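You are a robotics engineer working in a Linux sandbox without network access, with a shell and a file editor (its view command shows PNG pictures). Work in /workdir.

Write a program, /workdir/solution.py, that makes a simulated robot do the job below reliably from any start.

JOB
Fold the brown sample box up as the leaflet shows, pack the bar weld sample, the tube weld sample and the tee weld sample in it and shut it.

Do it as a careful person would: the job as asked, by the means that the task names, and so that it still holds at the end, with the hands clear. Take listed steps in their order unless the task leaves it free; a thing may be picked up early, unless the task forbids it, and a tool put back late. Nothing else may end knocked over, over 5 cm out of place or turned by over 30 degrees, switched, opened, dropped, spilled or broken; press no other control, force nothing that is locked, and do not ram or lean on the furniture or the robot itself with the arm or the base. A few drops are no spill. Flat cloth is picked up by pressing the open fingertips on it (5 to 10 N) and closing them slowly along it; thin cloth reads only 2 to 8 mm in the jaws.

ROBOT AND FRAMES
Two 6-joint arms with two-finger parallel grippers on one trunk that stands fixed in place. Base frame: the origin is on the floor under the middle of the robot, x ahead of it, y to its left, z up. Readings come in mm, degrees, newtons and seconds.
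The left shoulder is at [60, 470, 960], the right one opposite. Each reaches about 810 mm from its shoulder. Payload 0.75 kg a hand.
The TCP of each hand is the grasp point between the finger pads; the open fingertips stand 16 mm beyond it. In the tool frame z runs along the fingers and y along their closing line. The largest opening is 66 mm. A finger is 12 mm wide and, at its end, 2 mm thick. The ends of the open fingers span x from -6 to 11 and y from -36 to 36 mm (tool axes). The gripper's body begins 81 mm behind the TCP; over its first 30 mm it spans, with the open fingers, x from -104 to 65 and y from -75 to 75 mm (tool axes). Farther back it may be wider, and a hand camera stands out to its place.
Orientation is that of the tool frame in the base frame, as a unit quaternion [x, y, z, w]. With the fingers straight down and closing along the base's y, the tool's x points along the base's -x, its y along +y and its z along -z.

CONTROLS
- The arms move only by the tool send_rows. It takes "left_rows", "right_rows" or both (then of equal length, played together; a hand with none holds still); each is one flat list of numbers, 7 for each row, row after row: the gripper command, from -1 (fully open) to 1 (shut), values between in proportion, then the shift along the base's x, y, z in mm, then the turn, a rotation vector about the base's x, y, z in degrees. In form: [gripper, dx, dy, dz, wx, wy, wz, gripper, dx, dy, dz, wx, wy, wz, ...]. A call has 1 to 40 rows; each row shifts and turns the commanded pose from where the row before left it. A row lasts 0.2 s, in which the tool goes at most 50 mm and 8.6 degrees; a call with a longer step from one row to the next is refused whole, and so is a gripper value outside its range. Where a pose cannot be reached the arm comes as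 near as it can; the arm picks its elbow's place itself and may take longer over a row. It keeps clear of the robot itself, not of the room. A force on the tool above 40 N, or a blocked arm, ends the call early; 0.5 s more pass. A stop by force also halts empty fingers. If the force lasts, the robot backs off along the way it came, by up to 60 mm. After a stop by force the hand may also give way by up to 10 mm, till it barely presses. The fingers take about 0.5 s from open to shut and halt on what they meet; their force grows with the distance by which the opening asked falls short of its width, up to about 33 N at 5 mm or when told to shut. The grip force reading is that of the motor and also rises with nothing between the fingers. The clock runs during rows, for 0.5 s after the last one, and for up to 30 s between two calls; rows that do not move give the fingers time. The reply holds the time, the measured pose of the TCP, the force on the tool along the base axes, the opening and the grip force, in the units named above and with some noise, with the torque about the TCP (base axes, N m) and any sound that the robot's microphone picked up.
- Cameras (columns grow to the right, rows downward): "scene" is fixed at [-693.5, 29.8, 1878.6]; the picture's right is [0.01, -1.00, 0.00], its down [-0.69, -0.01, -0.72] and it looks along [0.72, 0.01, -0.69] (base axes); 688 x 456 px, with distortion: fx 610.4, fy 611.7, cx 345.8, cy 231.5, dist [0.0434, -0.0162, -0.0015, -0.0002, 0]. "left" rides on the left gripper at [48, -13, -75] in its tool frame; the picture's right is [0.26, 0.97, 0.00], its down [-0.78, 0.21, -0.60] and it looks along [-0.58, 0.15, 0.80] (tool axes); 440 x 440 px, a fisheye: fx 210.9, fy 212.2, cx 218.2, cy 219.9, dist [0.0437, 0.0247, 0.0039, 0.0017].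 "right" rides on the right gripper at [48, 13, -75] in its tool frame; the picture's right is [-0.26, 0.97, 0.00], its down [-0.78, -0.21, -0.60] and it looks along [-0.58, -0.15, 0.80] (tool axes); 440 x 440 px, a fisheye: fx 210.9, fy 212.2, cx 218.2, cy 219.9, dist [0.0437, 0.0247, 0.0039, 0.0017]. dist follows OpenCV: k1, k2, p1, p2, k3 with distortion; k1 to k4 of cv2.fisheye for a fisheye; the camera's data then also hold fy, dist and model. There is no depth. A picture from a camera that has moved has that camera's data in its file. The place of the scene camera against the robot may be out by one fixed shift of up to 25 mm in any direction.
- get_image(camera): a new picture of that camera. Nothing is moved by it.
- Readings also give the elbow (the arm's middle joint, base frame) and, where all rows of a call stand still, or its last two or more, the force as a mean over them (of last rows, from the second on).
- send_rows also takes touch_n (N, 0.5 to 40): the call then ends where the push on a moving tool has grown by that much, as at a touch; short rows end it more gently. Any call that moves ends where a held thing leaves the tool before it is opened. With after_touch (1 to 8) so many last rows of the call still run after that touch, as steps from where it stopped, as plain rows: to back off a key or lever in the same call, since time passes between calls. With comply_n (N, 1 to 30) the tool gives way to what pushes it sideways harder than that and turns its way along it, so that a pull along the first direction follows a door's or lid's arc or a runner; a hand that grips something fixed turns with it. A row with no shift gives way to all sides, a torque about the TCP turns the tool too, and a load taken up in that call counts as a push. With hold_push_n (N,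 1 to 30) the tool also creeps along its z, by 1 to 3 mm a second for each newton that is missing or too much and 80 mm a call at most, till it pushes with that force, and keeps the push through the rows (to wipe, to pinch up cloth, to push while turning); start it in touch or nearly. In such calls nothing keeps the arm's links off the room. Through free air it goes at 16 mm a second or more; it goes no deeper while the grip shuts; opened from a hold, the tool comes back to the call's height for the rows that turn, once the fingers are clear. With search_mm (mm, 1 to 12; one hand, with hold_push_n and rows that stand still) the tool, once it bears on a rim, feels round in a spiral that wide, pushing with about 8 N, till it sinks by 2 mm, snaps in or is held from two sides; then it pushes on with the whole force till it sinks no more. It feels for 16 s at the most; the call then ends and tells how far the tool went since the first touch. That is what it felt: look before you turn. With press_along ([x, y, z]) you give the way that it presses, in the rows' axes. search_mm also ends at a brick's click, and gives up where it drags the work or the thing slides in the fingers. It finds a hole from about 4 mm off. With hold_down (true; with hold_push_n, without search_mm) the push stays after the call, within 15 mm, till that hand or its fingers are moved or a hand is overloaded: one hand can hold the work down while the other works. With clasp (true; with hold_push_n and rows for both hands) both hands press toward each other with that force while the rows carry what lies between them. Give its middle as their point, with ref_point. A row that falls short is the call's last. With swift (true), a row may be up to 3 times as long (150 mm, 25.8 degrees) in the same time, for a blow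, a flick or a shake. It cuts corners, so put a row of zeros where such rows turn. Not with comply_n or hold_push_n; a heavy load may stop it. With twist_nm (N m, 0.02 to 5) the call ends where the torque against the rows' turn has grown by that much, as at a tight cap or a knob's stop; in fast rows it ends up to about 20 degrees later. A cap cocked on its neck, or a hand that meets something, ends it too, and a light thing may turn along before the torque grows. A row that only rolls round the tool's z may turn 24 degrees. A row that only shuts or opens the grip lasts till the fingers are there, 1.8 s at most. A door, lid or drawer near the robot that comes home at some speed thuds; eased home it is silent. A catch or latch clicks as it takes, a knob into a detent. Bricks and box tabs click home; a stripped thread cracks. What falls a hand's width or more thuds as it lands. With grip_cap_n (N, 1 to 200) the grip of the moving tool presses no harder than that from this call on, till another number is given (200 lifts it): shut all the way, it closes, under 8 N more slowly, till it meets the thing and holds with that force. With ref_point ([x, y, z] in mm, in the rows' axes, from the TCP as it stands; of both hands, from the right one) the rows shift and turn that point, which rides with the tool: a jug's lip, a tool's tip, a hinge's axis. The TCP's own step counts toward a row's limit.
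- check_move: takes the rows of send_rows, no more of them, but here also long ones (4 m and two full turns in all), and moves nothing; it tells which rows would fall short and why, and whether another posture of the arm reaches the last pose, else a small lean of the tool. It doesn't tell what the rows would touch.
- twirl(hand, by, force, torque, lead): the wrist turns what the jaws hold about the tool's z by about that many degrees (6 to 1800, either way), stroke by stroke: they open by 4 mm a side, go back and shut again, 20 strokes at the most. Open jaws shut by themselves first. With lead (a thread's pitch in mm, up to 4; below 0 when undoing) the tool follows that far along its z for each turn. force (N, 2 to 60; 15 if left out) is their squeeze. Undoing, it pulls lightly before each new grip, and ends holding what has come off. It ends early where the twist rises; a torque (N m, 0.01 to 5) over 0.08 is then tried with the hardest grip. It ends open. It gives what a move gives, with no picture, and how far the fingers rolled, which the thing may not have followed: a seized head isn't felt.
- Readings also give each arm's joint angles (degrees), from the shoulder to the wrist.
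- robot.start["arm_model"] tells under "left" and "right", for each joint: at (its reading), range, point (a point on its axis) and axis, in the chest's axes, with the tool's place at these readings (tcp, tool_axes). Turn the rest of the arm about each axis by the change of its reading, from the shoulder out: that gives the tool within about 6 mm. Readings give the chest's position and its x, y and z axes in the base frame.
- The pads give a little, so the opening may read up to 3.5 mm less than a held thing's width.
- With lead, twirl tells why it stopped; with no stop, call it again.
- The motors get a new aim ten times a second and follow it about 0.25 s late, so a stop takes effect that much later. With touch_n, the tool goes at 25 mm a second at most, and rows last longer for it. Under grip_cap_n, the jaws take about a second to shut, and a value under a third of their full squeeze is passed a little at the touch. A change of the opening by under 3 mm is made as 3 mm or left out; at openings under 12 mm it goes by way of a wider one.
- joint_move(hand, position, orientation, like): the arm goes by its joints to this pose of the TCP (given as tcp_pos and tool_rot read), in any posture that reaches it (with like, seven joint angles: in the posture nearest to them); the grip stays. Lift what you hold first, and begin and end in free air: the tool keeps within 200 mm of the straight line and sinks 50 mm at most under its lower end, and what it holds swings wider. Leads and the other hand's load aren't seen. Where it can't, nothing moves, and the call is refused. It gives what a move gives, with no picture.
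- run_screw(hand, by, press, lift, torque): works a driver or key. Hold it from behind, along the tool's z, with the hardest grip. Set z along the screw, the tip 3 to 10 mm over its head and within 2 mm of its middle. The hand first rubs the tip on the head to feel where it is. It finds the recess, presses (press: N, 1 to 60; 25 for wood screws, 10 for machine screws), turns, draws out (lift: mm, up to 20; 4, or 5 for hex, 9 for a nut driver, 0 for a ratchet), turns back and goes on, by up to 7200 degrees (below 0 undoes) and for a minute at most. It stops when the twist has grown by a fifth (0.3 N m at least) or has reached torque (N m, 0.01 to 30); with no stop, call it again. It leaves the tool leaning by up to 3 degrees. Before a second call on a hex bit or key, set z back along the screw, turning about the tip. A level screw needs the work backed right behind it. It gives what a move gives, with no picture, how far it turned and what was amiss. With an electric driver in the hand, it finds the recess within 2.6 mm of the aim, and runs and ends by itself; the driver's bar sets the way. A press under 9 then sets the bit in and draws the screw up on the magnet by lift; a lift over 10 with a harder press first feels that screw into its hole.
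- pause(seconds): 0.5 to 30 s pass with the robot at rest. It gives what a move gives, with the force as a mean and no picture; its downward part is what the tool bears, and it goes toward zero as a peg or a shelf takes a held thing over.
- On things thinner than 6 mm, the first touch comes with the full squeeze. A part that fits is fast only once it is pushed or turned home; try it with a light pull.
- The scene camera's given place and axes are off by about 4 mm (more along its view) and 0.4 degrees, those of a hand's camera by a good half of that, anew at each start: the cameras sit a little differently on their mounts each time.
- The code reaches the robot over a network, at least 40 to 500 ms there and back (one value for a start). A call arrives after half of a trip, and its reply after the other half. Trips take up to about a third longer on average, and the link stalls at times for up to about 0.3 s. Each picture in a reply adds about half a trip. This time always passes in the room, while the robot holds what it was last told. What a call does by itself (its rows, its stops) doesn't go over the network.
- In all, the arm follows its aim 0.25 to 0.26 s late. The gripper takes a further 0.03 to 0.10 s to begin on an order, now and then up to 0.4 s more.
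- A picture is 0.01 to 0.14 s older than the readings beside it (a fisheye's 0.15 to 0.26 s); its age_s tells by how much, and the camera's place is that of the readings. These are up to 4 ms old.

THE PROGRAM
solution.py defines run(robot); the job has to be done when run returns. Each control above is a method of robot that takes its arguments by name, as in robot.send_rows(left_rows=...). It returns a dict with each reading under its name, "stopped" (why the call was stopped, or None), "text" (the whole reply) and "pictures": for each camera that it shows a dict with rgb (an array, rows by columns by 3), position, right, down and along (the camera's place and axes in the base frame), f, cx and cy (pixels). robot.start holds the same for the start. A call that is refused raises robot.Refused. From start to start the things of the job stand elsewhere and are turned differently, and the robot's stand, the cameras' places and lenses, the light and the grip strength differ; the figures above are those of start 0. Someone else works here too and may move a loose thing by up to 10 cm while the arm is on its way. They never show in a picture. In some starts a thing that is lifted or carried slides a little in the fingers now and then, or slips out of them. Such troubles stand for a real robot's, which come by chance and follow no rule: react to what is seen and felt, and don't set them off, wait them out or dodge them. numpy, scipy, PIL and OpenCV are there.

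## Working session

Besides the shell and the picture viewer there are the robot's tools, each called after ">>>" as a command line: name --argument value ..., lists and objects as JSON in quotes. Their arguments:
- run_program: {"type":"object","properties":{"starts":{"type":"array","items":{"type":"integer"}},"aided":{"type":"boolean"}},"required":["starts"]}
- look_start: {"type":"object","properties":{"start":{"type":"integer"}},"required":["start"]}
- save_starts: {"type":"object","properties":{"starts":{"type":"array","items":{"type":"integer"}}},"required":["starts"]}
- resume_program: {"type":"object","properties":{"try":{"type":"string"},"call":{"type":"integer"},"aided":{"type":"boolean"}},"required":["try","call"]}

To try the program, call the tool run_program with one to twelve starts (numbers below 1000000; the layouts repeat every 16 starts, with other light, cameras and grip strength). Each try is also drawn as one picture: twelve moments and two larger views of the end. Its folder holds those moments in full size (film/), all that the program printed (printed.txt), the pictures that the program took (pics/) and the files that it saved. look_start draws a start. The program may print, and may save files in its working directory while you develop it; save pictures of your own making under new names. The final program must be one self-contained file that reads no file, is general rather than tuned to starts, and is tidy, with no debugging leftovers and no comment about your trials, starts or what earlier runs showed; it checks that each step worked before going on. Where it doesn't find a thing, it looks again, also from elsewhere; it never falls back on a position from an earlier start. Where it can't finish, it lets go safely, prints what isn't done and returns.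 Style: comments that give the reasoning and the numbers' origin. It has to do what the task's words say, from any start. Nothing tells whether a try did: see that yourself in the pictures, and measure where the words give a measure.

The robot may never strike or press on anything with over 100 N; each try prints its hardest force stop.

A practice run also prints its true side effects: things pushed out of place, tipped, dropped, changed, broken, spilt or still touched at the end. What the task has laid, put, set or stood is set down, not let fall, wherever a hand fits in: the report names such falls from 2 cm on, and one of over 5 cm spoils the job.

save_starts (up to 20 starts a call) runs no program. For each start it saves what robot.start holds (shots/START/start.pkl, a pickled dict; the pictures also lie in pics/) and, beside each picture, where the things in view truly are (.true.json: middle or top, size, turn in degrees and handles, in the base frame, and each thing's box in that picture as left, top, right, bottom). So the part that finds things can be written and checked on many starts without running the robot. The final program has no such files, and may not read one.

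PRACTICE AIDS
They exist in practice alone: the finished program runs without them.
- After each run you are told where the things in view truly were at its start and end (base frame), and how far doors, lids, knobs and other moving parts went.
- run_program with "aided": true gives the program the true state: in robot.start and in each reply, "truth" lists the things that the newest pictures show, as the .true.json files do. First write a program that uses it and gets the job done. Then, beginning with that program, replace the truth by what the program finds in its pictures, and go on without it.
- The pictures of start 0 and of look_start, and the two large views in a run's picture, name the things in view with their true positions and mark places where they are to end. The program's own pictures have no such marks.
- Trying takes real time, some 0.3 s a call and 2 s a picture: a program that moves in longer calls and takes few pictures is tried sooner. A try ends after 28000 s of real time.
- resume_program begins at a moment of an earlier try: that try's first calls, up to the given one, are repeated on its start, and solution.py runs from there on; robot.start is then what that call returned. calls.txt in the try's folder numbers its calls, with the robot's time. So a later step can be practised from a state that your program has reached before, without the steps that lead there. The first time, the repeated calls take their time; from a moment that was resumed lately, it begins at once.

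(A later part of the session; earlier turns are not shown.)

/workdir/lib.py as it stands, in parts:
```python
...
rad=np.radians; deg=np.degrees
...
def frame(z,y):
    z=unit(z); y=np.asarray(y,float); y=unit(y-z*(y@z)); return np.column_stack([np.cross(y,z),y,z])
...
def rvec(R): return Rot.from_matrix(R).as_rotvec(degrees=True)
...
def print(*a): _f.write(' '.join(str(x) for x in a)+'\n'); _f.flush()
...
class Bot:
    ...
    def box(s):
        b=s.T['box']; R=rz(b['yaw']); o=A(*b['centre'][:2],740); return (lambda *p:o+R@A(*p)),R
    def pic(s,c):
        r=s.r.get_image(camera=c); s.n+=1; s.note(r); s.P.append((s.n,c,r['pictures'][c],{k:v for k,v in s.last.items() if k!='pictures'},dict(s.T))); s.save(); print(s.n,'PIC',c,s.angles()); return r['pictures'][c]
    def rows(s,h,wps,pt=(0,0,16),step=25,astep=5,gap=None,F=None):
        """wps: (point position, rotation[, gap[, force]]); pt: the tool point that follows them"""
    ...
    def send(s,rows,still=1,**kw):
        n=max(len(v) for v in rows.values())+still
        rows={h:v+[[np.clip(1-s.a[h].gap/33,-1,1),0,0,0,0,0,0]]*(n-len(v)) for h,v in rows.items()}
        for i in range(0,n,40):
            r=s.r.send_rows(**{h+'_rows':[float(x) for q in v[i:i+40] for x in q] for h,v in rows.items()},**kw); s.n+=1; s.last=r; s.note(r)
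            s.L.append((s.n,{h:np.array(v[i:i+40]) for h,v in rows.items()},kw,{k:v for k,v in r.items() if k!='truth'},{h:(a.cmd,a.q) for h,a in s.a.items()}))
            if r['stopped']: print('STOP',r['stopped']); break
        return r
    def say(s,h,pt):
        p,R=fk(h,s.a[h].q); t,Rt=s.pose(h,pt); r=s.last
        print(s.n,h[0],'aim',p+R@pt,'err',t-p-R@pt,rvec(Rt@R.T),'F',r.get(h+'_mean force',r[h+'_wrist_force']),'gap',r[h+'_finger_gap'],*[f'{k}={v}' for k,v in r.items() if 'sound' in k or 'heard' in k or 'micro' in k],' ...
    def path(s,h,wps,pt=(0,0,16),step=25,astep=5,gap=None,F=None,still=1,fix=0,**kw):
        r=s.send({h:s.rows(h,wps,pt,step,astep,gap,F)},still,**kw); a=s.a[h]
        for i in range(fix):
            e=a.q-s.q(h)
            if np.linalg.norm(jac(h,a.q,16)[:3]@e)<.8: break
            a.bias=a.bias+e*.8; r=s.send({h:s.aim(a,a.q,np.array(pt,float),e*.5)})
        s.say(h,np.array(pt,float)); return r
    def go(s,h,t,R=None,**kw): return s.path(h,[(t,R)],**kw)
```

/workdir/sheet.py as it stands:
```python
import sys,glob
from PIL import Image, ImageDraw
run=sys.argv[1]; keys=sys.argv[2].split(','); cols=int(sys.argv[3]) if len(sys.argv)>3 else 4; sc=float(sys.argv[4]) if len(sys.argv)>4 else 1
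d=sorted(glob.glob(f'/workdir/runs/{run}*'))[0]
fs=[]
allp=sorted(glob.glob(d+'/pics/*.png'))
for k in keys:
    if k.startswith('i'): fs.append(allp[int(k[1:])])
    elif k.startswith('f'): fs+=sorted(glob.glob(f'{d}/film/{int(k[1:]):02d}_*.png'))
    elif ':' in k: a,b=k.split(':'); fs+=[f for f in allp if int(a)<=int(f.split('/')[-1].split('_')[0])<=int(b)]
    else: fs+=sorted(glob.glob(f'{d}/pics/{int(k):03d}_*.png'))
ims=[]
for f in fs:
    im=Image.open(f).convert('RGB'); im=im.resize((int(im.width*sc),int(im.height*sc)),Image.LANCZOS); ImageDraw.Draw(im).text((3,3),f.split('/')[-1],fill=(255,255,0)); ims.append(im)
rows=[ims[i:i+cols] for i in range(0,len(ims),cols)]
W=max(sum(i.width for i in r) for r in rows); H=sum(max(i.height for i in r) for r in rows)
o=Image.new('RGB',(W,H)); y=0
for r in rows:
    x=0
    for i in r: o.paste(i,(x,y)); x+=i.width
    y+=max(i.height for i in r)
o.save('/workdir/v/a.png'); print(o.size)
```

>>> run_program --starts '[1]' --aided true

```text
start 1: the program crashed; ended at 16 s after 10 calls; force stops 0; side effects: wj box is still touched; picture: runs/008_start1/film.png
truly, at the start (base frame, mm): brown sample box middle [388.0, 59.0, 741.0], turned 1.0 degrees; bar weld sample middle [589.0, -182.0, 748.0], turned -49.0 degrees; brown sample box inside top [388.0, 60.0, 743.0], turned 1.0 degrees; tube weld sample middle [497.0, -300.0, 750.0], turned -108.0 degrees; tee weld sample middle [334.0, -276.0, 750.0], turned -48.0 degrees; brown sample box left side middle [272.0, 57.0, 741.0], turned to 0.0 degrees (shut 90.0, open 0.0); brown sample box left front ear middle [274.0, -51.0, 741.0], turned to -0.0 degrees (shut 90.0, open 0.0); brown sample box front wall middle [390.0, -47.0, 741.0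], turned to -0.0 degrees (shut 90.0, open 0.0); brown sample box wall top middle [390.0, -75.0, 741.0], turned to -0.0 degrees (shut 90.0, open 0.0); brown sample box inner wall middle [390.0, -101.0, 741.0], turned to 0.0 degrees (shut 90.0, open 0.0); brown sample box left back ear middle [271.0, 162.0, 741.0], turned to 0.0 degrees (shut 90.0, open 0.0); brown sample box back wall middle [386.0, 164.0, 741.0], turned to -0.0 degrees (shut 90.0, open 0.0); brown sample box right side middle [504.0, 60.0, 741.0], turned to 0.0 degrees (shut 90.0, open 0.0); brown sample box right front ear middle [505.0, -47.0, 741.0], turned to -0.0 degrees (shut 90.0, open 0.0); brown sample box left lid wing middle [279.0, 266.0, 741.0], turned to 0.0 degrees (shut 90.0, open 0.0); brown sample box right back ear middle [502.0, 166.0, 741.0], turned to 0.0 degrees (shut 90.0, open 0.0)
truly, at the end (base frame, mm): brown sample box middle [419.0, 52.0, 741.0], turned 2.0 degrees; brown sample box inside top [419.0, 54.0, 743.0], turned 2.0 degrees; tube weld sample middle [497.0, -300.0, 750.0], turned -108.0 degrees; tee weld sample middle [334.0, -276.0, 750.0], turned -48.0 degrees; brown sample box front wall middle [423.0, -54.0, 742.0], turned to 0.0 degrees (shut 90.0, open 0.0); brown sample box wall top middle [424.0, -81.0, 742.0], turned to -0.0 degrees (shut 90.0, open 0.0); brown sample box inner wall middle [425.0, -108.0, 742.0], turned to -0.0 degrees (shut 90.0, open 0.0); brown sample box right side middle [535.0, 56.0, 742.0], turned to 0.2 degrees (shut 90.0, open 0.0); brown sample box right front ear middle [539.0, -51.0, 742.0], turned to 0.0 degrees (shut 90.0, open 0.0); brown sample box left side middle [304.0, 47.0, 742.0], turned to 0.2 degrees (shut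 90.0, open 0.0); brown sample box left front ear middle [308.0, -60.0, 742.0], turned to 0.0 degrees (shut 90.0, open 0.0); brown sample box back wall middle [415.0, 158.0, 741.0], turned to 0.0 degrees (shut 90.0, open 0.0); brown sample box right back ear middle [531.0, 161.0, 742.0], turned to 0.0 degrees (shut 90.0, open 0.0); brown sample box left back ear middle [300.0, 153.0, 742.0], turned to 0.0 degrees (shut 90.0, open 0.0); brown sample box left lid wing middle [306.0, 257.0, 742.0], turned to 0.2 degrees (shut 90.0, open 0.0); brown sample box lid middle [411.0, 258.0, 741.0], turned to -0.0 degrees (shut 90.0, open 0.0)
truly, parts that move: brown sample box left side turns from 90 (shut) to 0 (open) degrees: 0 at the start, 0 to 0.2 on the way, 0.2 at the end; brown sample box left front ear turns from 90 (shut) to 0 (open) degrees: -0 at the start, -0 to -0 on the way, 0 at the end; brown sample box front wall turns from 90 (shut) to 0 (open) degrees: -0 at the start, -0 to -0 on the way, 0 at the end; brown sample box wall top turns from 90 (shut) to 0 (open) degrees: -0 at the start, -0 to -0 on the way, -0 at the end; brown sample box inner wall turns from 90 (shut) to 0 (open) degrees: 0 at the start, 0 to 0 on the way, -0 at the end; brown sample box left back ear turns from 90 (shut) to 0 (open) degrees: 0 at the start, 0 to 0 on the way, 0 at the end; brown sample box back wall turns from 90 (shut) to 0 (open) degrees: -0 at the start, -0 to -0 on the way, 0 at the end; brown sample box right side turns from 90 (shut) to 0 (open) degrees: 0 at the start, 0 to 0.2 on the way, 0.2 at the end
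Traceback (most recent call last):
  File "solution.py", line 12, in run
    b.go('left',B(-150,40,40),Rl,pt=pt,fix=2); b.pic('left')
    ~~~~^^^^^^^^^^^^^^^^^^^^^^^^^^^^^^^^^^^^^
  File "/workdir/lib.py", line 84, in go
    def go(s,h,t,R=None,**kw): return s.path(h,[(t,R)],**kw)
                                      ~~~~~~^^^^^^^^^^^^^^^^
  File "/workdir/lib.py", line 78, in path
    r=s.send({h:s.rows(h,wps,pt,step,astep,gap,F)},still,**kw); a=s.a[h]
                ~~~~~~^^^^^^^^^^^^^^^^^^^^^^^^^^^
  File "/workdir/lib.py", line 57, in rows
    if q is None or q[1]>rad(70) or abs(q[5])>rad(175) or abs(q[3])>rad(175) or q[4]>rad(126): raise RuntimeError(f'unreachable {h} {pp} {None if q is None else deg(q)}')
                                                                                               ^^^^^^^^^^^^^^^^^^^^^^^^^^^^^^^^^^^^^^^^^^^^^^^^^^^^^^^^^^^^^^^^^^^^^^^^^^^
RuntimeError: unreachable left [270.9  94.4 788.9] [ -67.7   25.9  106.9   33.6   42.6 -178.9]
```

```bash
cd /workdir; cat $(ls -d runs/* | tail -1)/out.txt; python3 sheet.py 008 i4,i5,i6,i7 4
```

```text
3 PIC left box [388, 59, 741] 1 t0 
4 l aim [330. 200. 950.] err [ 1.   0.1 -1.1] [ 0.2 -0.   0.2] F [7.1, -8.6, -0.1] gap 66.1 | box [388, 59, 741] 1 t0 
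6 r aim [398.8  14.2 780. ] err [-1.9  2.7  1. ] [0.2 0.2 0.6] F [-7.2, -6.7, 1.5] gap 40.0 | box [388, 59, 741] 1 t0 
7 r aim [398.8  14.2 743. ] err [0.1 3.4 3.6] [ 0.2 -0.2  0.5] F [-9.1, -7.4, 7.6] gap 40.0 | box [389, 60, 741] 1 t0 
8 r aim [398.8  14.2 743. ] err [0.4 3.6 3.3] [ 0.2 -0.3  0.4] F [-4.1, -5.7, 14.3] gap 40.0 | box [389, 60, 741] 1 t0 
9 r aim [444.1  -5.  743. ] err [-10.4  11.9   3.2] [ 0.4 -0.1  2. ] F [-6.2, 2.4, 15.1] gap 39.5 | box [418, 52, 741] 2 t0 
10 r aim [444.1  -5.  743. ] err [-9.4 11.4  3.1] [ 0.4 -0.1  1.9] F [-3.93, 0.64, 18.8] gap 39.5 | box [419, 52, 741] 2 t0 Traceback (most recent call last):
  File "/workdir/sheet.py", line 8, in <module>
    if k.startswith('i'): fs.append(allp[int(k[1:])])
                                    ~~~~^^^^^^^^^^^^
IndexError: list index out of range
```

View /workdir/v/a.png

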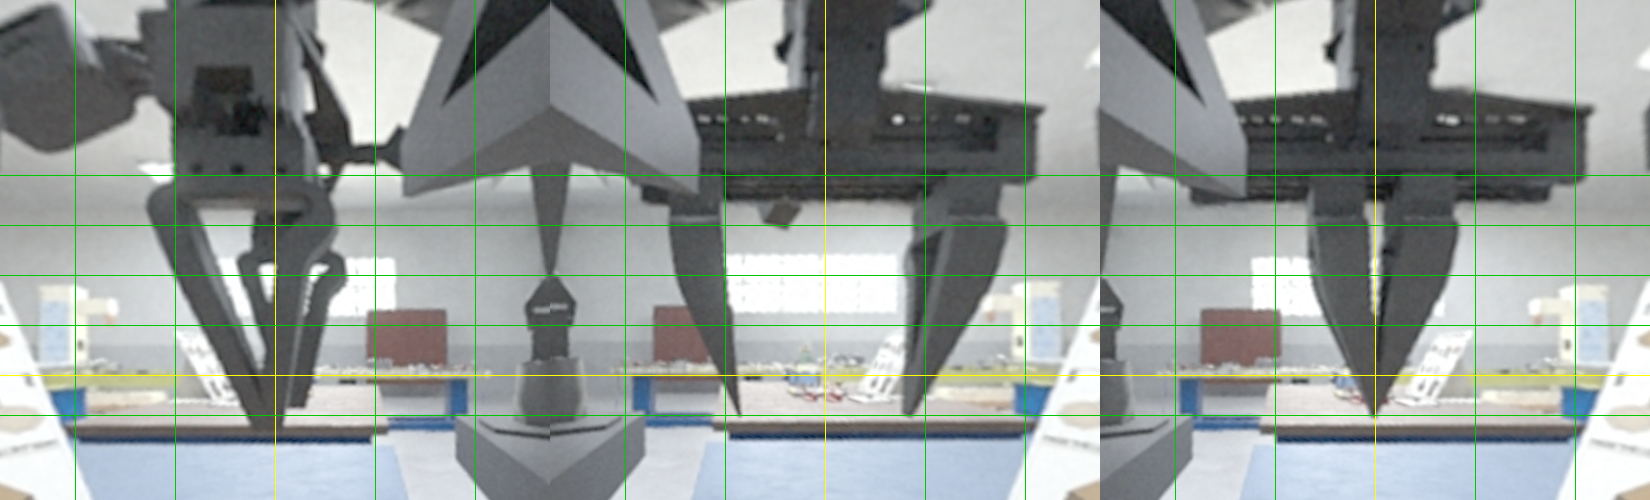

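```bash
cd /workdir; cat > solution.py <<'E'
import sys,traceback; sys.path.insert(0,'/workdir')
def run(robot):
    import lib
    try:
        import exp; exp.run(robot)
    except Exception: lib.print(traceback.format_exc()[-700:])
E
cat > o <<'E'
#!/bin/bash
cat $(ls -d /workdir/runs/* | tail -1)/out.txt
E
chmod +x o
sed -i "s|^d=sorted(glob.glob(f'/workdir/runs/{run}\*'))\[0\]|d=sorted(glob.glob(f'/workdir/runs/{run.strip(\".\")}*'))[-1]|" sheet.py
cat > exp.py <<'E'
from lib import *
def run(robot):
    b=Bot(robot,resume=('008',10)); B,R=b.box()
    t=25; Rl=R@frame([np.sin(rad(t)),0,-np.cos(rad(t))],[1,0,0]); pt=(2,-33,16)
    b.go('left',B(-150,40,40),Rl,pt=pt,fix=2); b.pic('left')
    b.go('left',B(-150,40,5),Rl,pt=pt,step=8,fix=1)
    b.go('left',B(-146,40,1),Rl,pt=pt,step=3,F=[0,0,-2])
    b.go('left',B(-140,40,1),Rl,pt=pt,step=2,F=[3,0,-1]); b.pic('left')
    for a in (5,10,20,30):
        c,s=np.cos(rad(a)),np.sin(rad(a))
        b.go('left',B(-91.5-48.5*c,40,1+48.5*s),Rl,pt=pt,step=2,F=[3*c,0,-3*s+1])
    b.pic('left'); b.pic('scene')
    b.go('left',B(-150,40,15),Rl,pt=pt,step=4,still=3)
E
```

```text
(no output)
```

>>> resume_program --try "008_start1" --call 10 --aided true

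```text
start 1: the program ran to its end; ended at 38 s after 16 calls; force stops 0; side effects: wj box is still touched; picture: runs/009_start1/film.png
truly, at the start (base frame, mm): brown sample box middle [388.0, 59.0, 741.0], turned 1.0 degrees; bar weld sample middle [589.0, -182.0, 748.0], turned -49.0 degrees; brown sample box inside top [388.0, 60.0, 743.0], turned 1.0 degrees; tube weld sample middle [497.0, -300.0, 750.0], turned -108.0 degrees; tee weld sample middle [334.0, -276.0, 750.0], turned -48.0 degrees; brown sample box left side middle [272.0, 57.0, 741.0], turned to 0.0 degrees (shut 90.0, open 0.0); brown sample box left front ear middle [274.0, -51.0, 741.0], turned to -0.0 degrees (shut 90.0, open 0.0); brown sample box front wall middle [390.0, -47.0, 741.0], turned to -0.0 degrees (shut 90.0, open 0.0); brown sample box wall top middle [390.0, -75.0, 741.0], turned to -0.0 degrees (shut 90.0, open 0.0); brown sample box inner wall middle [390.0, -101.0, 741.0], turned to 0.0 degrees (shut 90.0, open 0.0); brown sample box left back ear middle [271.0, 162.0, 741.0], turned to 0.0 degrees (shut 90.0, open 0.0); brown sample box back wall middle [386.0, 164.0, 741.0], turned to -0.0 degrees (shut 90.0, open 0.0); brown sample box right side middle [504.0, 60.0, 741.0], turned to 0.0 degrees (shut 90.0, open 0.0); brown sample box right front ear middle [505.0, -47.0, 741.0], turned to -0.0 degrees (shut 90.0, open 0.0); brown sample box left lid wing middle [279.0, 266.0, 741.0], turned to 0.0 degrees (shut 90.0, open 0.0); brown sample box right back ear middle [502.0, 166.0, 741.0], turned to 0.0 degrees (shut 90.0, open 0.0)
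truly, at the end (base frame, mm): brown sample box middle [420.0, 52.0, 741.0], turned 2.0 degrees; brown sample box inside top [420.0, 53.0, 743.0], turned 2.0 degrees; tube weld sample middle [497.0, -300.0, 750.0], turned -108.0 degrees; tee weld sample middle [334.0, -276.0, 750.0], turned -48.0 degrees; brown sample box left side middle [305.0, 48.0, 742.0], turned to 0.4 degrees (shut 90.0, open 0.0); brown sample box front wall middle [424.0, -54.0, 742.0], turned to 0.1 degrees (shut 90.0, open 0.0); brown sample box left back ear middle [301.0, 153.0, 742.0], turned to 0.0 degrees (shut 90.0, open 0.0); brown sample box wall top middle [425.0, -81.0, 742.0], turned to -0.0 degrees (shut 90.0, open 0.0); brown sample box inner wall middle [426.0, -108.0, 742.0], turned to -0.0 degrees (shut 90.0, open 0.0); brown sample box right side middle [536.0, 56.0, 742.0], turned to 0.2 degrees (shut 90.0, open 0.0); brown sample box right front ear middle [539.0, -52.0, 742.0], turned to 0.0 degrees (shut 90.0, open 0.0); brown sample box left front ear middle [308.0, -60.0, 742.0], turned to 0.0 degrees (shut 90.0, open 0.0); brown sample box back wall middle [417.0, 157.0, 741.0], turned to 0.0 degrees (shut 90.0, open 0.0); brown sample box left lid wing middle [308.0, 257.0, 742.0], turned to 0.2 degrees (shut 90.0, open 0.0); brown sample box right back ear middle [532.0, 161.0, 742.0], turned to 0.0 degrees (shut 90.0, open 0.0); brown sample box lid middle [413.0, 258.0, 742.0], turned to -0.0 degrees (shut 90.0, open 0.0)
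truly, parts that move: brown sample box left side turns from 90 (shut) to 0 (open) degrees: 0 at the start, 0 to 0.4 on the way, 0.4 at the end; brown sample box left front ear turns from 90 (shut) to 0 (open) degrees: -0 at the start, -0 to -0 on the way, 0 at the end; brown sample box front wall turns from 90 (shut) to 0 (open) degrees: -0 at the start, -0 to 0.1 on the way, 0.1 at the end; brown sample box wall top turns from 90 (shut) to 0 (open) degrees: -0 at the start, -0 to -0 on the way, -0 at the end; brown sample box inner wall turns from 90 (shut) to 0 (open) degrees: 0 at the start, 0 to 0 on the way, -0 at the end; brown sample box left back ear turns from 90 (shut) to 0 (open) degrees: 0 at the start, 0 to 0 on the way, 0 at the end; brown sample box back wall turns from 90 (shut) to 0 (open) degrees: -0 at the start, -0 to -0 on the way, 0 at the end; brown sample box right side turns from 90 (shut) to 0 (open) degrees: 0 at the start, 0 to 0.2 on the way, 0.2 at the end
```

```bash
cd /workdir; ./o; ls $(ls -d runs/* | tail -1)/pics | grep png; python3 sheet.py . i-4,i-3,i-2,i-1 4
```

```text
13 l aim [267.7  86.7 780. ] err [ 0.6  1.3 -0.6] [0.2 0.1 0.2] F [2.7, -5.9, -4.5] gap 66.1 | box [419, 52, 741] 2 t0 
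14 PIC left box [419, 52, 741] 2 t0 
16 l aim [267.7  86.7 745. ] err [1.8 0.9 0.1] [ 0.4  0.  -0. ] F [-2.2, 8.8, 2.3] gap 66.1 | box [420, 52, 741] 2 t0 
17 l aim [271.7  86.9 741. ] err [-1.8 -0.6  1.1] [ 0.1  0.1 -0.5] F [-6.6, 8.9, 9.5] gap 66.1 | box [420, 52, 741] 2 t0 
18 l aim [277.7  87.1 741. ] err [-5.3 -2.   0.9] [ 0.2  0.1 -0.8] F [-10.8, 11.2, 10.1] gap 66.1 | box [420, 52, 741] 2 t0 
19 PIC left box [420, 52, 741] 2 t0 
20 l aim [277.9  87.1 745.2] err [ 6.   1.3 -0.1] [-0.   0.1  0.6] F [-2.1, 1.9, -5.9] gap 66.1 | box [420, 52, 741] 2 t0 
21 l aim [278.4  87.1 749.4] err [6.8 1.2 0.9] [-0.1 -0.2  0.5] F [0.0, -0.7, -6.8] gap 66.1 | box [420, 52, 741] 2 t0 
22 l aim [280.6  87.2 757.6] err [5.9 1.  0.4] [-0.1 -0.2  0.5] F [-0.7, 0.3, -6.9] gap 66.1 | box [420, 52, 741] 2 t0 
23 l aim [284.2  87.3 765.2] err [ 5.7  2.1 -0.4] [ 0.  -0.   0.5] F [-2.3, 0.0, -6.6] gap 66.1 | box [420, 52, 741] 2 t0 
24 PIC left box [420, 52, 741] 2 t0 
25 PIC scene box [420, 52, 741] 2 t0 
26 l aim [267.7  86.7 755. ] err [ 1.1 -0.9 -0. ] [-0.3 -0.1  0.1] F [1.32, -1.12, 3.31] gap 66.1 | box [420, 52, 741] 2 t0 
018_left.png
024_left.png
030_left.png
031_scene.png
(2008, 456)
```

```bash
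cd /workdir; cat >> lib.py <<'E'
    def slow(s,h,t,R=None,n=10,pt=(0,0,16),F=None,gap=None,still=1,**kw):
        a=s.a[h]; c0=a.cmd; g0=a.gap; s.rows(h,[(t,R,gap)],pt,999,999,None,F); d=np.r_[a.cmd[0]-c0[0],rvec(a.cmd[1]@c0[1].T)]/n
        r=s.send({h:[[np.clip(1-(g0+(a.gap-g0)*(i+1)/n)/33,-1,1),*d] for i in range(n)]},still,**kw); s.say(h,np.array(pt,float)); return r
E
cat > exp.py <<'E'
from lib import *
def run(robot):
    b=Bot(robot,resume=('009',19)); B,R=b.box()
    t=25; Rl=R@frame([np.sin(rad(t)),0,-np.cos(rad(t))],[1,0,0]); pt=(2,-33,16)
    b.slow('left',B(-140,40,1),Rl,pt=pt,F=[4,0,2],n=6)
    b.slow('left',B(-140,40,1),Rl,pt=pt,F=[4,0,6],n=6)
    b.slow('left',B(-140,40,1),Rl,pt=pt,F=[4,0,10],n=6)
    for a in (5,10,20,30):
        c,s=np.cos(rad(a)),np.sin(rad(a))
        b.slow('left',B(-91.5-48.5*c,40,1+48.5*s),Rl,pt=pt,F=[4*c,0,-4*s+1],n=8)
    b.pic('left'); b.pic('scene')
    b.go('left',B(-150,40,15),Rl,pt=pt,step=4,still=3)
E
```

```text
(no output)
```

>>> resume_program --try "009_start1" --call 19 --aided true

```text
start 1: the program ran to its end; ended at 47 s after 10 calls; force stops 0; side effects: wj box is still touched; picture: runs/010_start1/film.png
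truly, at the start (base frame, mm): brown sample box middle [388.0, 59.0, 741.0], turned 1.0 degrees; bar weld sample middle [589.0, -182.0, 748.0], turned -49.0 degrees; brown sample box inside top [388.0, 60.0, 743.0], turned 1.0 degrees; tube weld sample middle [497.0, -300.0, 750.0], turned -108.0 degrees; tee weld sample middle [334.0, -276.0, 750.0], turned -48.0 degrees; brown sample box left side middle [272.0, 57.0, 741.0], turned to 0.0 degrees (shut 90.0, open 0.0); brown sample box left front ear middle [274.0, -51.0, 741.0], turned to -0.0 degrees (shut 90.0, open 0.0); brown sample box front wall middle [390.0, -47.0, 741.0], turned to -0.0 degrees (shut 90.0, open 0.0); brown sample box wall top middle [390.0, -75.0, 741.0], turned to -0.0 degrees (shut 90.0, open 0.0); brown sample box inner wall middle [390.0, -101.0, 741.0], turned to 0.0 degrees (shut 90.0, open 0.0); brown sample box left back ear middle [271.0, 162.0, 741.0], turned to 0.0 degrees (shut 90.0, open 0.0); brown sample box back wall middle [386.0, 164.0, 741.0], turned to -0.0 degrees (shut 90.0, open 0.0); brown sample box right side middle [504.0, 60.0, 741.0], turned to 0.0 degrees (shut 90.0, open 0.0); brown sample box right front ear middle [505.0, -47.0, 741.0], turned to -0.0 degrees (shut 90.0, open 0.0); brown sample box left lid wing middle [279.0, 266.0, 741.0], turned to 0.0 degrees (shut 90.0, open 0.0); brown sample box right back ear middle [502.0, 166.0, 741.0], turned to 0.0 degrees (shut 90.0, open 0.0)
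truly, at the end (base frame, mm): brown sample box middle [421.0, 51.0, 741.0], turned 2.0 degrees; brown sample box inside top [421.0, 53.0, 743.0], turned 2.0 degrees; tube weld sample middle [497.0, -300.0, 750.0], turned -108.0 degrees; tee weld sample middle [334.0, -276.0, 750.0], turned -48.0 degrees; brown sample box front wall middle [425.0, -55.0, 742.0], turned to 0.0 degrees (shut 90.0, open 0.0); brown sample box left side middle [305.0, 47.0, 742.0], turned to 1.2 degrees (shut 90.0, open 0.0); brown sample box left back ear middle [302.0, 153.0, 742.0], turned to 0.0 degrees (shut 90.0, open 0.0); brown sample box wall top middle [426.0, -82.0, 742.0], turned to -0.0 degrees (shut 90.0, open 0.0); brown sample box inner wall middle [426.0, -109.0, 742.0], turned to -0.0 degrees (shut 90.0, open 0.0); brown sample box right side middle [537.0, 55.0, 742.0], turned to 0.2 degrees (shut 90.0, open 0.0); brown sample box right front ear middle [540.0, -52.0, 742.0], turned to 0.0 degrees (shut 90.0, open 0.0); brown sample box left front ear middle [309.0, -60.0, 742.0], turned to 0.0 degrees (shut 90.0, open 0.0); brown sample box back wall middle [418.0, 157.0, 741.0], turned to 0.0 degrees (shut 90.0, open 0.0); brown sample box left lid wing middle [309.0, 257.0, 742.0], turned to 0.2 degrees (shut 90.0, open 0.0); brown sample box right back ear middle [533.0, 160.0, 742.0], turned to 0.0 degrees (shut 90.0, open 0.0); brown sample box lid middle [414.0, 257.0, 742.0], turned to -0.0 degrees (shut 90.0, open 0.0)
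truly, parts that move: brown sample box left side turns from 90 (shut) to 0 (open) degrees: 0 at the start, 0 to 1.2 on the way, 1.2 at the end; brown sample box left front ear turns from 90 (shut) to 0 (open) degrees: -0 at the start, -0 to -0 on the way, 0 at the end; brown sample box front wall turns from 90 (shut) to 0 (open) degrees: -0 at the start, -0 to -0 on the way, 0 at the end; brown sample box wall top turns from 90 (shut) to 0 (open) degrees: -0 at the start, -0 to -0 on the way, -0 at the end; brown sample box inner wall turns from 90 (shut) to 0 (open) degrees: 0 at the start, 0 to 0 on the way, -0 at the end; brown sample box left back ear turns from 90 (shut) to 0 (open) degrees: 0 at the start, 0 to 0 on the way, 0 at the end; brown sample box back wall turns from 90 (shut) to 0 (open) degrees: -0 at the start, -0 to -0 on the way, 0 at the end; brown sample box right side turns from 90 (shut) to 0 (open) degrees: 0 at the start, 0 to 0.2 on the way, 0.2 at the end
```

```bash
cd /workdir; ./o; cat runs/009_start1/calls.txt | tr '\n' ';'; python3 sheet.py . i-2,i-1 4
```

```text
20 l aim [278.7  87.1 741. ] err [ 2.7 -0.2  1.1] [ 0.1 -0.1  0.1] F [-5.6, 2.7, 5.2] gap 66.1 | box [420, 52, 741] 2 t0 
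21 l aim [278.7  87.1 741. ] err [ 3.1 -0.4  1.2] [ 0.3 -0.1 -0.1] F [-5.0, 3.3, 0.0] gap 66.1 | box [420, 52, 741] 2 t0 
22 l aim [278.7  87.1 741. ] err [ 4.3 -1.5  2.2] [ 0.1 -0.3 -0.2] F [-4.7, 1.4, -3.6] gap 66.1 | box [421, 51, 741] 2 t0 ls=1
23 l aim [278.9  87.1 745.2] err [9.2 0.1 3. ] [-0.5 -0.3  0.9] F [1.7, -3.7, -6.0] gap 66.1 | box [421, 51, 741] 2 t0 ls=1
24 l aim [279.4  87.1 749.4] err [9.4 0.5 2.7] [-0.2 -0.4  0.7] F [0.4, -2.5, -6.3] gap 66.1 | box [421, 51, 741] 2 t0 ls=1
25 l aim [281.6  87.2 757.6] err [8.2 0.9 1.3] [-0.2 -0.4  0.7] F [-0.5, -1.5, -7.0] gap 66.1 | box [421, 51, 741] 2 t0 ls=1
26 l aim [285.2  87.3 765.2] err [6.2 1.2 0.8] [-0.2 -0.4  0.6] F [0.0, -1.1, -6.8] gap 66.1 | box [421, 51, 741] 2 t0 ls=1
27 PIC left box [421, 51, 741] 2 t0 ls=1
28 PIC scene box [421, 51, 741] 2 t0 ls=1
29 l aim [268.7  86.7 755. ] err [-0.6 -2.7  1.5] [-0.2 -0.2  0.1] F [1.56, -1.24, 3.64] gap 66.1 | box [421, 51, 741] 2 t0 ls=1
1 0.8 s joint_move;2 1.6 s joint_move;3 1.7 s get_image;4 4.3 s send_rows;5 8.2 s send_rows;6 9.2 s send_rows;7 11.0 s send_rows;8 12.1 s send_rows;9 14.9 s send_rows;10 16.3 s send_rows;11 21.2 s send_rows;12 22.2 s send_rows;13 23.2 s send_rows;14 23.3 s get_image;15 25.1 s send_rows;16 26.1 s send_rows;17 27.4 s send_rows;18 28.8 s send_rows;19 28.9 s get_image;20 30.3 s send_rows;21 31.7 s send_rows;22 33.5 s send_rows;23 35.3 s send_rows;24 35.4 s get_image;25 35.5 s get_image;26 37.8 s send_rows;(1128, 456)
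```

```bash
cd /workdir; cat > exp.py <<'E'
from lib import *
def run(robot):
    b=Bot(robot,resume=('009',13))
    for t,F,n in ((5,2,3),(5,5,3),(5,9,3),(15,2,3),(15,9,3),(40,2,3),(40,6,3),(-5,5,3)):
        print('--- tilt',t,'F',F,'n',n); B,R=b.box()
        Rl=R@frame([np.sin(rad(t)),0,-np.cos(rad(t))],[1,0,0]); pt=(2,-33,16)
        b.a['left'].bias*=0
        b.go('left',B(-146,55,20),Rl,pt=pt)
        b.go('left',B(-144,55,4),Rl,pt=pt,step=4)
        b.slow('left',B(-142,55,1),Rl,pt=pt,F=[0,0,-3],n=3)
        b.slow('left',B(-140,55,1),Rl,pt=pt,F=[F+2,0,1],n=8)
        b.slow('left',B(-140,55,1),Rl,pt=pt,F=[F,0,4],n=3)
        for a in (8,20):
            c,s=np.cos(rad(a)),np.sin(rad(a))
            b.slow('left',B(-91.5-48.5*c,55,1+48.5*s),Rl,pt=pt,F=[F*c,0,-F*s+1],n=n)
        b.go('left',B(-155,55,25),Rl,pt=pt,step=8)
        if b.T['left side']['now']>6: break
    b.pic('left'); b.pic('scene')
E
```

```text
(no output)
```

>>> resume_program --try "009_start1" --call 13 --aided true

```text
start 1: the program ran to its end; ended at 126 s after 66 calls; force stops 0; side effects: wj box is still touched; picture: runs/011_start1/film.png
truly, at the start (base frame, mm): brown sample box middle [388.0, 59.0, 741.0], turned 1.0 degrees; bar weld sample middle [589.0, -182.0, 748.0], turned -49.0 degrees; brown sample box inside top [388.0, 60.0, 743.0], turned 1.0 degrees; tube weld sample middle [497.0, -300.0, 750.0], turned -108.0 degrees; tee weld sample middle [334.0, -276.0, 750.0], turned -48.0 degrees; brown sample box left side middle [272.0, 57.0, 741.0], turned to 0.0 degrees (shut 90.0, open 0.0); brown sample box left front ear middle [274.0, -51.0, 741.0], turned to -0.0 degrees (shut 90.0, open 0.0); brown sample box front wall middle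 [390.0, -47.0, 741.0], turned to -0.0 degrees (shut 90.0, open 0.0); brown sample box wall top middle [390.0, -75.0, 741.0], turned to -0.0 degrees (shut 90.0, open 0.0); brown sample box inner wall middle [390.0, -101.0, 741.0], turned to 0.0 degrees (shut 90.0, open 0.0); brown sample box left back ear middle [271.0, 162.0, 741.0], turned to 0.0 degrees (shut 90.0, open 0.0); brown sample box back wall middle [386.0, 164.0, 741.0], turned to -0.0 degrees (shut 90.0, open 0.0); brown sample box right side middle [504.0, 60.0, 741.0], turned to 0.0 degrees (shut 90.0, open 0.0); brown sample box right front ear middle [505.0, -47.0, 741.0], turned to -0.0 degrees (shut 90.0, open 0.0); brown sample box left lid wing middle [279.0, 266.0, 741.0], turned to 0.0 degrees (shut 90.0, open 0.0); brown sample box right back ear middle [502.0, 166.0, 741.0], turned to 0.0 degrees (shut 90.0, open 0.0)
truly, at the end (base frame, mm): brown sample box middle [441.0, 43.0, 741.0], turned -4.0 degrees; brown sample box inside top [441.0, 45.0, 743.0], turned -4.0 degrees; tube weld sample middle [497.0, -300.0, 750.0], turned -108.0 degrees; tee weld sample middle [334.0, -276.0, 750.0], turned -48.0 degrees; brown sample box front wall middle [434.0, -63.0, 742.0], turned to 0.2 degrees (shut 90.0, open 0.0); brown sample box left back ear middle [334.0, 156.0, 742.0], turned to 0.1 degrees (shut 90.0, open 0.0); brown sample box left side middle [326.0, 51.0, 742.0], turned to 0.6 degrees (shut 90.0, open 0.0); brown sample box wall top middle [432.0, -90.0, 742.0], turned to -0.0 degrees (shut 90.0, open 0.0); brown sample box inner wall middle [430.0, -117.0, 742.0], turned to -0.0 degrees (shut 90.0, open 0.0); brown sample box right front ear middle [549.0, -73.0, 742.0],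 turned to 0.1 degrees (shut 90.0, open 0.0); brown sample box right side middle [557.0, 34.0, 742.0], turned to 0.2 degrees (shut 90.0, open 0.0); brown sample box left front ear middle [318.0, -56.0, 742.0], turned to 0.0 degrees (shut 90.0, open 0.0); brown sample box back wall middle [449.0, 148.0, 742.0], turned to 0.1 degrees (shut 90.0, open 0.0); brown sample box left lid wing middle [352.0, 259.0, 742.0], turned to 0.1 degrees (shut 90.0, open 0.0); brown sample box right back ear middle [564.0, 139.0, 742.0], turned to 0.1 degrees (shut 90.0, open 0.0); brown sample box lid middle [456.0, 249.0, 742.0], turned to -0.1 degrees (shut 90.0, open 0.0)
truly, parts that move: brown sample box left side turns from 90 (shut) to 0 (open) degrees: 0 at the start, 0 to 13.7 on the way, 0.6 at the end; brown sample box left front ear turns from 90 (shut) to 0 (open) degrees: -0 at the start, -0 to -0 on the way, 0 at the end; brown sample box front wall turns from 90 (shut) to 0 (open) degrees: -0 at the start, -0 to 0.2 on the way, 0.2 at the end; brown sample box wall top turns from 90 (shut) to 0 (open) degrees: -0 at the start, -0 to -0 on the way, -0 at the end; brown sample box inner wall turns from 90 (shut) to 0 (open) degrees: 0 at the start, 0 to 0 on the way, -0 at the end; brown sample box left back ear turns from 90 (shut) to 0 (open) degrees: 0 at the start, 0 to 0.1 on the way, 0.1 at the end; brown sample box back wall turns from 90 (shut) to 0 (open) degrees: -0 at the start, -0.1 to 0.1 on the way, 0.1 at the end; brown sample box right side turns from 90 (shut) to 0 (open) degrees: 0 at the start, 0 to 0.2 on the way, 0.2 at the end
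```

```bash
cd /workdir; ./o | sed 's/gap 66.1 | //' | awk '/^---/{k=0} {k++} k!=2&&k!=3'
```

```text
--- tilt 5 F 2 n 3
16 l aim [275.2 102.  741. ] err [-2.1  0.4  0.2] [ 0.5  0.2 -0.3] F [-5.7, 7.2, 13.3] box [420, 52, 741] 2 t0 
17 l aim [277.2 102.1 741. ] err [3.8 1.2 0.3] [ 0.3 -0.2 -0.3] F [-9.6, 9.6, 5.7] box [420, 52, 741] 2 t0 
18 l aim [277.2 102.1 741. ] err [3.8 1.  0.3] [ 0.3 -0.2 -0.1] F [-4.3, 5.9, 1.4] box [420, 52, 741] 2 t0 
19 l aim [277.6 102.1 747.7] err [ 4.4 -1.   0.8] [-0.3 -0.4 -0. ] F [1.9, -5.1, -5.8] box [420, 52, 741] 2 t0 ls=1
20 l aim [280.1 102.2 757.6] err [ 3.3  0.1 -0.2] [-0.2 -0.4  0.1] F [0.6, -2.8, -6.0] box [420, 52, 741] 2 t0 ls=1
21 l aim [262.2 101.6 765. ] err [ 0.2 -0.4 -1. ] [-0.1 -0.   0. ] F [6.1, -8.2, -5.1] box [420, 52, 741] 2 t0 ls=1
--- tilt 5 F 5 n 3
24 l aim [276.2 102.  741. ] err [-2.3  0.8  0.4] [ 0.4  0.1 -0.5] F [-6.5, 6.8, 10.5] box [420, 52, 741] 2 t0 ls=1
25 l aim [278.2 102.1 741. ] err [7.9 1.7 0.6] [-0.1 -0.5 -0. ] F [-7.4, 4.4, 2.0] box [424, 50, 741] 1 t0 ls=1
26 l aim [278.2 102.1 741. ] err [8.1 1.8 0.5] [-0.1 -0.5  0.2] F [-3.0, -0.6, -0.1] box [424, 50, 741] 1 t0 ls=1
27 l aim [278.6 102.1 747.7] err [12.   2.5  0.7] [-0.3 -0.6  0.6] F [-0.3, -2.2, -5.1] box [424, 50, 741] 1 t0 ls=1
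28 l aim [281.1 102.2 757.6] err [10.7  2.7 -0.6] [-0.3 -0.7  0.6] F [-0.3, -0.3, -7.4] box [424, 50, 741] 1 t0 ls=1
29 l aim [263.2 101.6 765. ] err [ 0.1  0.2 -0. ] [ 0.   0.1 -0.1] F [5.7, -7.9, -5.5] box [424, 50, 741] 1 t0 ls=1
--- tilt 5 F 9 n 3
32 l aim [281.1 102.5 741. ] err [-1.7  0.5  0.2] [ 0.4  0.  -0.4] F [-6.1, 4.7, 10.4] box [424, 50, 741] 1 t0 ls=1
33 l aim [283.1 102.5 741. ] err [10.8  2.5  0. ] [-0.  -0.9  0. ] F [-10.2, 5.3, 5.5] box [430, 48, 741] -1 t0 ls=1
34 l aim [283.1 102.5 741. ] err [11.1  2.6  0.1] [-0.  -0.9 -0.1] F [-9.8, 6.1, 1.0] box [430, 48, 741] -1 t0 ls=1
35 l aim [283.5 102.6 747.7] err [10.8  2.8 -2.7] [-0.1 -0.7  0.2] F [-3.3, -2.7, -9.8] box [430, 47, 741] -1 t0 ls=6
36 l aim [286.  102.6 757.6] err [ 9.4  3.  -5.4] [-0.1 -0.8  0.3] F [-1.2, -6.0, -11.3] box [431, 48, 742] -1 t0 ls=14
37 l aim [268.1 102.3 765. ] err [-0.7 -0.1 -0.1] [ 0.3 -0.1 -0. ] F [5.7, -9.1, -5.0] box [431, 48, 741] -1 t0 
--- tilt 15 F 2 n 3
40 l aim [290.  105.5 741. ] err [-2.3  0.3  0.6] [0.3 0.3 0. ] F [-6.1, 6.9, 10.0] box [431, 47, 741] -1 t0 
41 l aim [292.  105.4 741. ] err [3.1 1.7 0.8] [ 0.4 -0.   0.1] F [-8.5, 10.4, 4.2] box [431, 47, 741] -1 t0 
42 l aim [292.  105.4 741. ] err [3.2 1.4 0.8] [ 0.3 -0.1 -0. ] F [-2.5, 2.3, 3.0] box [431, 47, 741] -1 t0 
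43 l aim [292.5 105.4 747.7] err [ 2.2  1.  -0.2] [0.4 0.2 0.4] F [-1.1, 0.0, -6.6] box [431, 47, 741] -1 t0 
44 l aim [294.9 105.4 757.6] err [ 1.9  0.7 -1. ] [0.3 0.2 0.5] F [-0.8, -0.1, -6.4] box [431, 47, 741] -1 t0 
45 l aim [277.  105.7 765. ] err [-0.5 -1.2 -0.1] [0.3 0.2 0.1] F [5.9, -7.9, -5.2] box [431, 47, 741] -1 t0 
--- tilt 15 F 9 n 3
48 l aim [290.  104.5 741. ] err [-3.2 -0.2  0.6] [ 0.4  0.2 -0.4] F [-7.0, 9.6, 9.4] box [431, 47, 741] -1 t0 
49 l aim [292.  104.4 741. ] err [10.8  3.4  1.3] [ 0.3 -0.6  0.3] F [-11.0, 8.5, 3.0] box [436, 46, 741] -3 t0 ls=1
50 l aim [292.  104.4 741. ] err [11.2  3.6  1.6] [ 0.3 -0.6  0.4] F [-8.0, 5.5, 2.0] box [437, 45, 741] -3 t0 ls=1
51 l aim [292.5 104.4 747.7] err [17.5  6.7  1.7] [ 0.  -0.7  1.6] F [-0.2, -0.1, -6.5] box [437, 45, 741] -3 t0 ls=1
52 l aim [294.9 104.4 757.6] err [17.   6.6  0.1] [ 0.  -0.8  1.3] F [-1.3, -0.9, -5.8] box [437, 45, 741] -3 t0 ls=1
53 l aim [277.  104.7 765. ] err [-0.2 -1.4 -1.2] [ 0.4  0.1 -0.1] F [6.2, -8.5, -6.2] box [437, 45, 741] -3 t0 ls=1
--- tilt 40 F 2 n 3
56 l aim [298.1 107.4 741. ] err [-2.9 -0.1  1.2] [ 0.4 -0.   0.1] F [-7.5, 12.1, 15.1] gap 65.5 | box [437, 45, 741] -3 t0 ls=1
57 l aim [300.1 107.3 741. ] err [3.9 2.2 1.5] [ 0.6 -0.1  0.3] F [-5.9, 8.4, 3.9] box [437, 45, 741] -3 t0 
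58 l aim [300.1 107.3 741. ] err [3.7 0.2 2.1] [ 0.4 -0.3  0.3] F [-3.3, 6.4, 3.6] box [437, 45, 741] -3 t0 
59 l aim [300.5 107.2 747.7] err [ 3.7 -0.3  1.2] [ 0.3 -0.4  0.6] F [1.3, -6.5, -7.4] box [437, 45, 741] -3 t0 
60 l aim [303.  107.1 757.6] err [ 1.8  0.5 -0.2] [0.4 0.1 0.6] F [-1.1, 0.5, -6.6] box [437, 45, 741] -3 t0 
61 l aim [285.1 108.  765. ] err [ 1.1 -1.5 -1.5] [0.1 0.3 0.3] F [3.8, -7.8, -6.6] box [437, 45, 741] -3 t0 
--- tilt 40 F 6 n 3
64 l aim [298.1 107.4 741. ] err [-1.6 -1.   1.2] [ 0.4 -0.   0.2] F [-6.8, 11.8, 13.3] gap 65.5 | box [437, 45, 741] -3 t0 
65 l aim [300.1 107.3 741. ] err [5.7 0.9 1.5] [ 0.7 -0.6 -0. ] F [-9.1, 4.8, 5.9] box [439, 45, 741] -4 t0 
66 l aim [300.1 107.3 741. ] err [5.9 0.5 1.6] [ 0.6 -0.5  0.5] F [-6.5, 5.3, 1.5] box [439, 45, 741] -4 t0 
67 l aim [300.5 107.2 747.7] err [14.3  4.6  2.4] [ 0.2 -0.6  1.7] F [1.4, -4.1, -6.9] box [439, 45, 741] -4 t0 ls=1
68 l aim [303.  107.1 757.6] err [11.8  4.6  0.1] [ 0.5 -0.6  1.4] F [-1.1, -0.4, -7.4] box [439, 45, 741] -4 t0 ls=1
69 l aim [285.1 108.  765. ] err [ 0.9 -1.7 -0.9] [0.1 0.2 0.5] F [2.1, -7.2, -6.7] box [439, 45, 741] -4 t0 ls=1
--- tilt -5 F 5 n 3
72 l aim [301.2 109.8 741. ] err [-1.4 -1.   8.6] [0.2 0.3 0.3] F [-12.6, 14.1, 23.2] gap 64.4 | box [439, 45, 741] -4 t0 ls=1
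73 l aim [303.2 109.6 741. ] err [11.2 -4.5  7.4] [-0.9 -1.2  0.4] F [-9.7, 5.6, 8.3] gap 65.5 | box [441, 43, 741] -4 t0 ls=1
74 l aim [303.2 109.6 741. ] err [11.3 -4.5  7.4] [-0.9 -1.   0.4] F [-4.5, 2.6, 5.3] gap 65.5 | box [441, 43, 741] -4 t0 ls=1
75 l aim [303.6 109.6 747.7] err [14.7  0.8  1.7] [-0.3 -1.2  0.5] F [2.4, -3.0, -5.5] box [441, 43, 741] -4 t0 ls=1
76 l aim [306.1 109.4 757.6] err [13.   2.5 -0.2] [-0.1 -0.9  0.7] F [-1.3, 0.2, -4.9] box [441, 43, 741] -4 t0 ls=1
77 l aim [288.2 110.7 765. ] err [-0.2 -1.4  0.2] [ 0.3  0.  -0.1] F [7.2, -8.8, -4.4] box [441, 43, 741] -4 t0 ls=1
78 PIC left box [441, 43, 741] -4 t0 ls=1
79 PIC scene box [441, 43, 741] -4 t0 ls=1
```

```bash
cd /workdir
cat > exp.py <<'E'
from lib import *
def run(robot):
    b=Bot(robot,resume=('011',36)); B,R=b.box(); t=5
    Rl=R@frame([np.sin(rad(t)),0,-np.cos(rad(t))],[1,0,0]); pt=(2,-33,16)
    for a,F in ((25,7),(35,5),(45,3)):
        c,s=np.cos(rad(a)),np.sin(rad(a))
        b.slow('left',B(-91.5-48.5*c,55,1+48.5*s),Rl,pt=pt,F=[F*c+2*s,0,-F*s+3*c],n=3)
    for x in (-110,-100,-93):
        b.slow('left',B(x,55,30),Rl,pt=pt,F=[3,0,0],n=4)
    b.pic('left'); b.pic('scene')
    b.go('left',B(-150,55,30),Rl,pt=pt,step=8)
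    for x in (-80,-70,-60):
        b.go('left',B(-120,55,15),Rl,pt=pt,step=8)
        b.go('left',B(-93,55,30),Rl,pt=pt,step=8,F=[2,0,0])
        b.go('left',B(x,55,30),Rl,pt=pt,step=8,F=[3,0,0])
        b.go('left',B(-93,55,30),Rl,pt=pt,step=8)
        b.go('left',B(-140,55,25),Rl,pt=pt,step=8)
    b.go('left',B(-140,55,25),Rl,pt=pt,still=25)
    b.pic('left'); b.pic('scene')
E
```

```text
(no output)
```

>>> resume_program --try "011_start1" --call 36 --aided true

```text
start 1: the program ran to its end; ended at 102 s after 27 calls; force stops 0; side effects: wj box is still touched; picture: runs/012_start1/film.png
truly, at the start (base frame, mm): brown sample box middle [388.0, 59.0, 741.0], turned 1.0 degrees; bar weld sample middle [589.0, -182.0, 748.0], turned -49.0 degrees; brown sample box inside top [388.0, 60.0, 743.0], turned 1.0 degrees; tube weld sample middle [497.0, -300.0, 750.0], turned -108.0 degrees; tee weld sample middle [334.0, -276.0, 750.0], turned -48.0 degrees; brown sample box left side middle [272.0, 57.0, 741.0], turned to 0.0 degrees (shut 90.0, open 0.0); brown sample box left front ear middle [274.0, -51.0, 741.0], turned to -0.0 degrees (shut 90.0, open 0.0); brown sample box front wall middle [390.0, -47.0, 741.0], turned to -0.0 degrees (shut 90.0, open 0.0); brown sample box wall top middle [390.0, -75.0, 741.0], turned to -0.0 degrees (shut 90.0, open 0.0); brown sample box inner wall middle [390.0, -101.0, 741.0], turned to 0.0 degrees (shut 90.0, open 0.0); brown sample box left back ear middle [271.0, 162.0, 741.0], turned to 0.0 degrees (shut 90.0, open 0.0); brown sample box back wall middle [386.0, 164.0, 741.0], turned to -0.0 degrees (shut 90.0, open 0.0); brown sample box right side middle [504.0, 60.0, 741.0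], turned to 0.0 degrees (shut 90.0, open 0.0); brown sample box right front ear middle [505.0, -47.0, 741.0], turned to -0.0 degrees (shut 90.0, open 0.0); brown sample box left lid wing middle [279.0, 266.0, 741.0], turned to 0.0 degrees (shut 90.0, open 0.0); brown sample box right back ear middle [502.0, 166.0, 741.0], turned to 0.0 degrees (shut 90.0, open 0.0)
truly, at the end (base frame, mm): brown sample box middle [431.0, 47.0, 741.0], turned -1.0 degrees; brown sample box inside top [431.0, 49.0, 743.0], turned -1.0 degrees; tube weld sample middle [497.0, -300.0, 750.0], turned -108.0 degrees; tee weld sample middle [334.0, -276.0, 750.0], turned -48.0 degrees; brown sample box front wall middle [429.0, -58.0, 742.0], turned to 0.2 degrees (shut 90.0, open 0.0); brown sample box left back ear middle [317.0, 154.0, 742.0], turned to 0.0 degrees (shut 90.0, open 0.0); brown sample box left side middle [315.0, 49.0, 741.0], turned to 0.0 degrees (shut 90.0, open 0.0); brown sample box wall top middle [429.0, -86.0, 742.0], turned to -0.0 degrees (shut 90.0, open 0.0); brown sample box inner wall middle [429.0, -113.0, 742.0], turned to -0.0 degrees (shut 90.0, open 0.0); brown sample box right side middle [547.0, 46.0, 742.0], turned to 0.2 degrees (shut 90.0, open 0.0); brown sample box right front ear middle [545.0, -62.0, 742.0], turned to 0.1 degrees (shut 90.0, open 0.0); brown sample box back wall middle [432.0, 153.0, 741.0], turned to 0.0 degrees (shut 90.0, open 0.0); brown sample box left front ear middle [314.0, -58.0, 742.0], turned to 0.0 degrees (shut 90.0, open 0.0); brown sample box left lid wing middle [328.0, 258.0, 742.0], turned to 0.2 degrees (shut 90.0, open 0.0); brown sample box right back ear middle [548.0, 151.0, 742.0], turned to 0.0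 degrees (shut 90.0, open 0.0); brown sample box lid middle [434.0, 254.0, 742.0], turned to -0.0 degrees (shut 90.0, open 0.0)
truly, parts that move: brown sample box left side turns from 90 (shut) to 0 (open) degrees: 0 at the start, 0 to 13.7 on the way, 0 at the end; brown sample box left front ear turns from 90 (shut) to 0 (open) degrees: -0 at the start, -0 to -0 on the way, 0 at the end; brown sample box front wall turns from 90 (shut) to 0 (open) degrees: -0 at the start, -0 to 0.2 on the way, 0.2 at the end; brown sample box wall top turns from 90 (shut) to 0 (open) degrees: -0 at the start, -0 to -0 on the way, -0 at the end; brown sample box inner wall turns from 90 (shut) to 0 (open) degrees: 0 at the start, 0 to 0 on the way, -0 at the end; brown sample box left back ear turns from 90 (shut) to 0 (open) degrees: 0 at the start, 0 to 0 on the way, 0 at the end; brown sample box back wall turns from 90 (shut) to 0 (open) degrees: -0 at the start, -0.1 to -0 on the way, 0 at the end; brown sample box right side turns from 90 (shut) to 0 (open) degrees: 0 at the start, 0 to 0.2 on the way, 0.2 at the end
```

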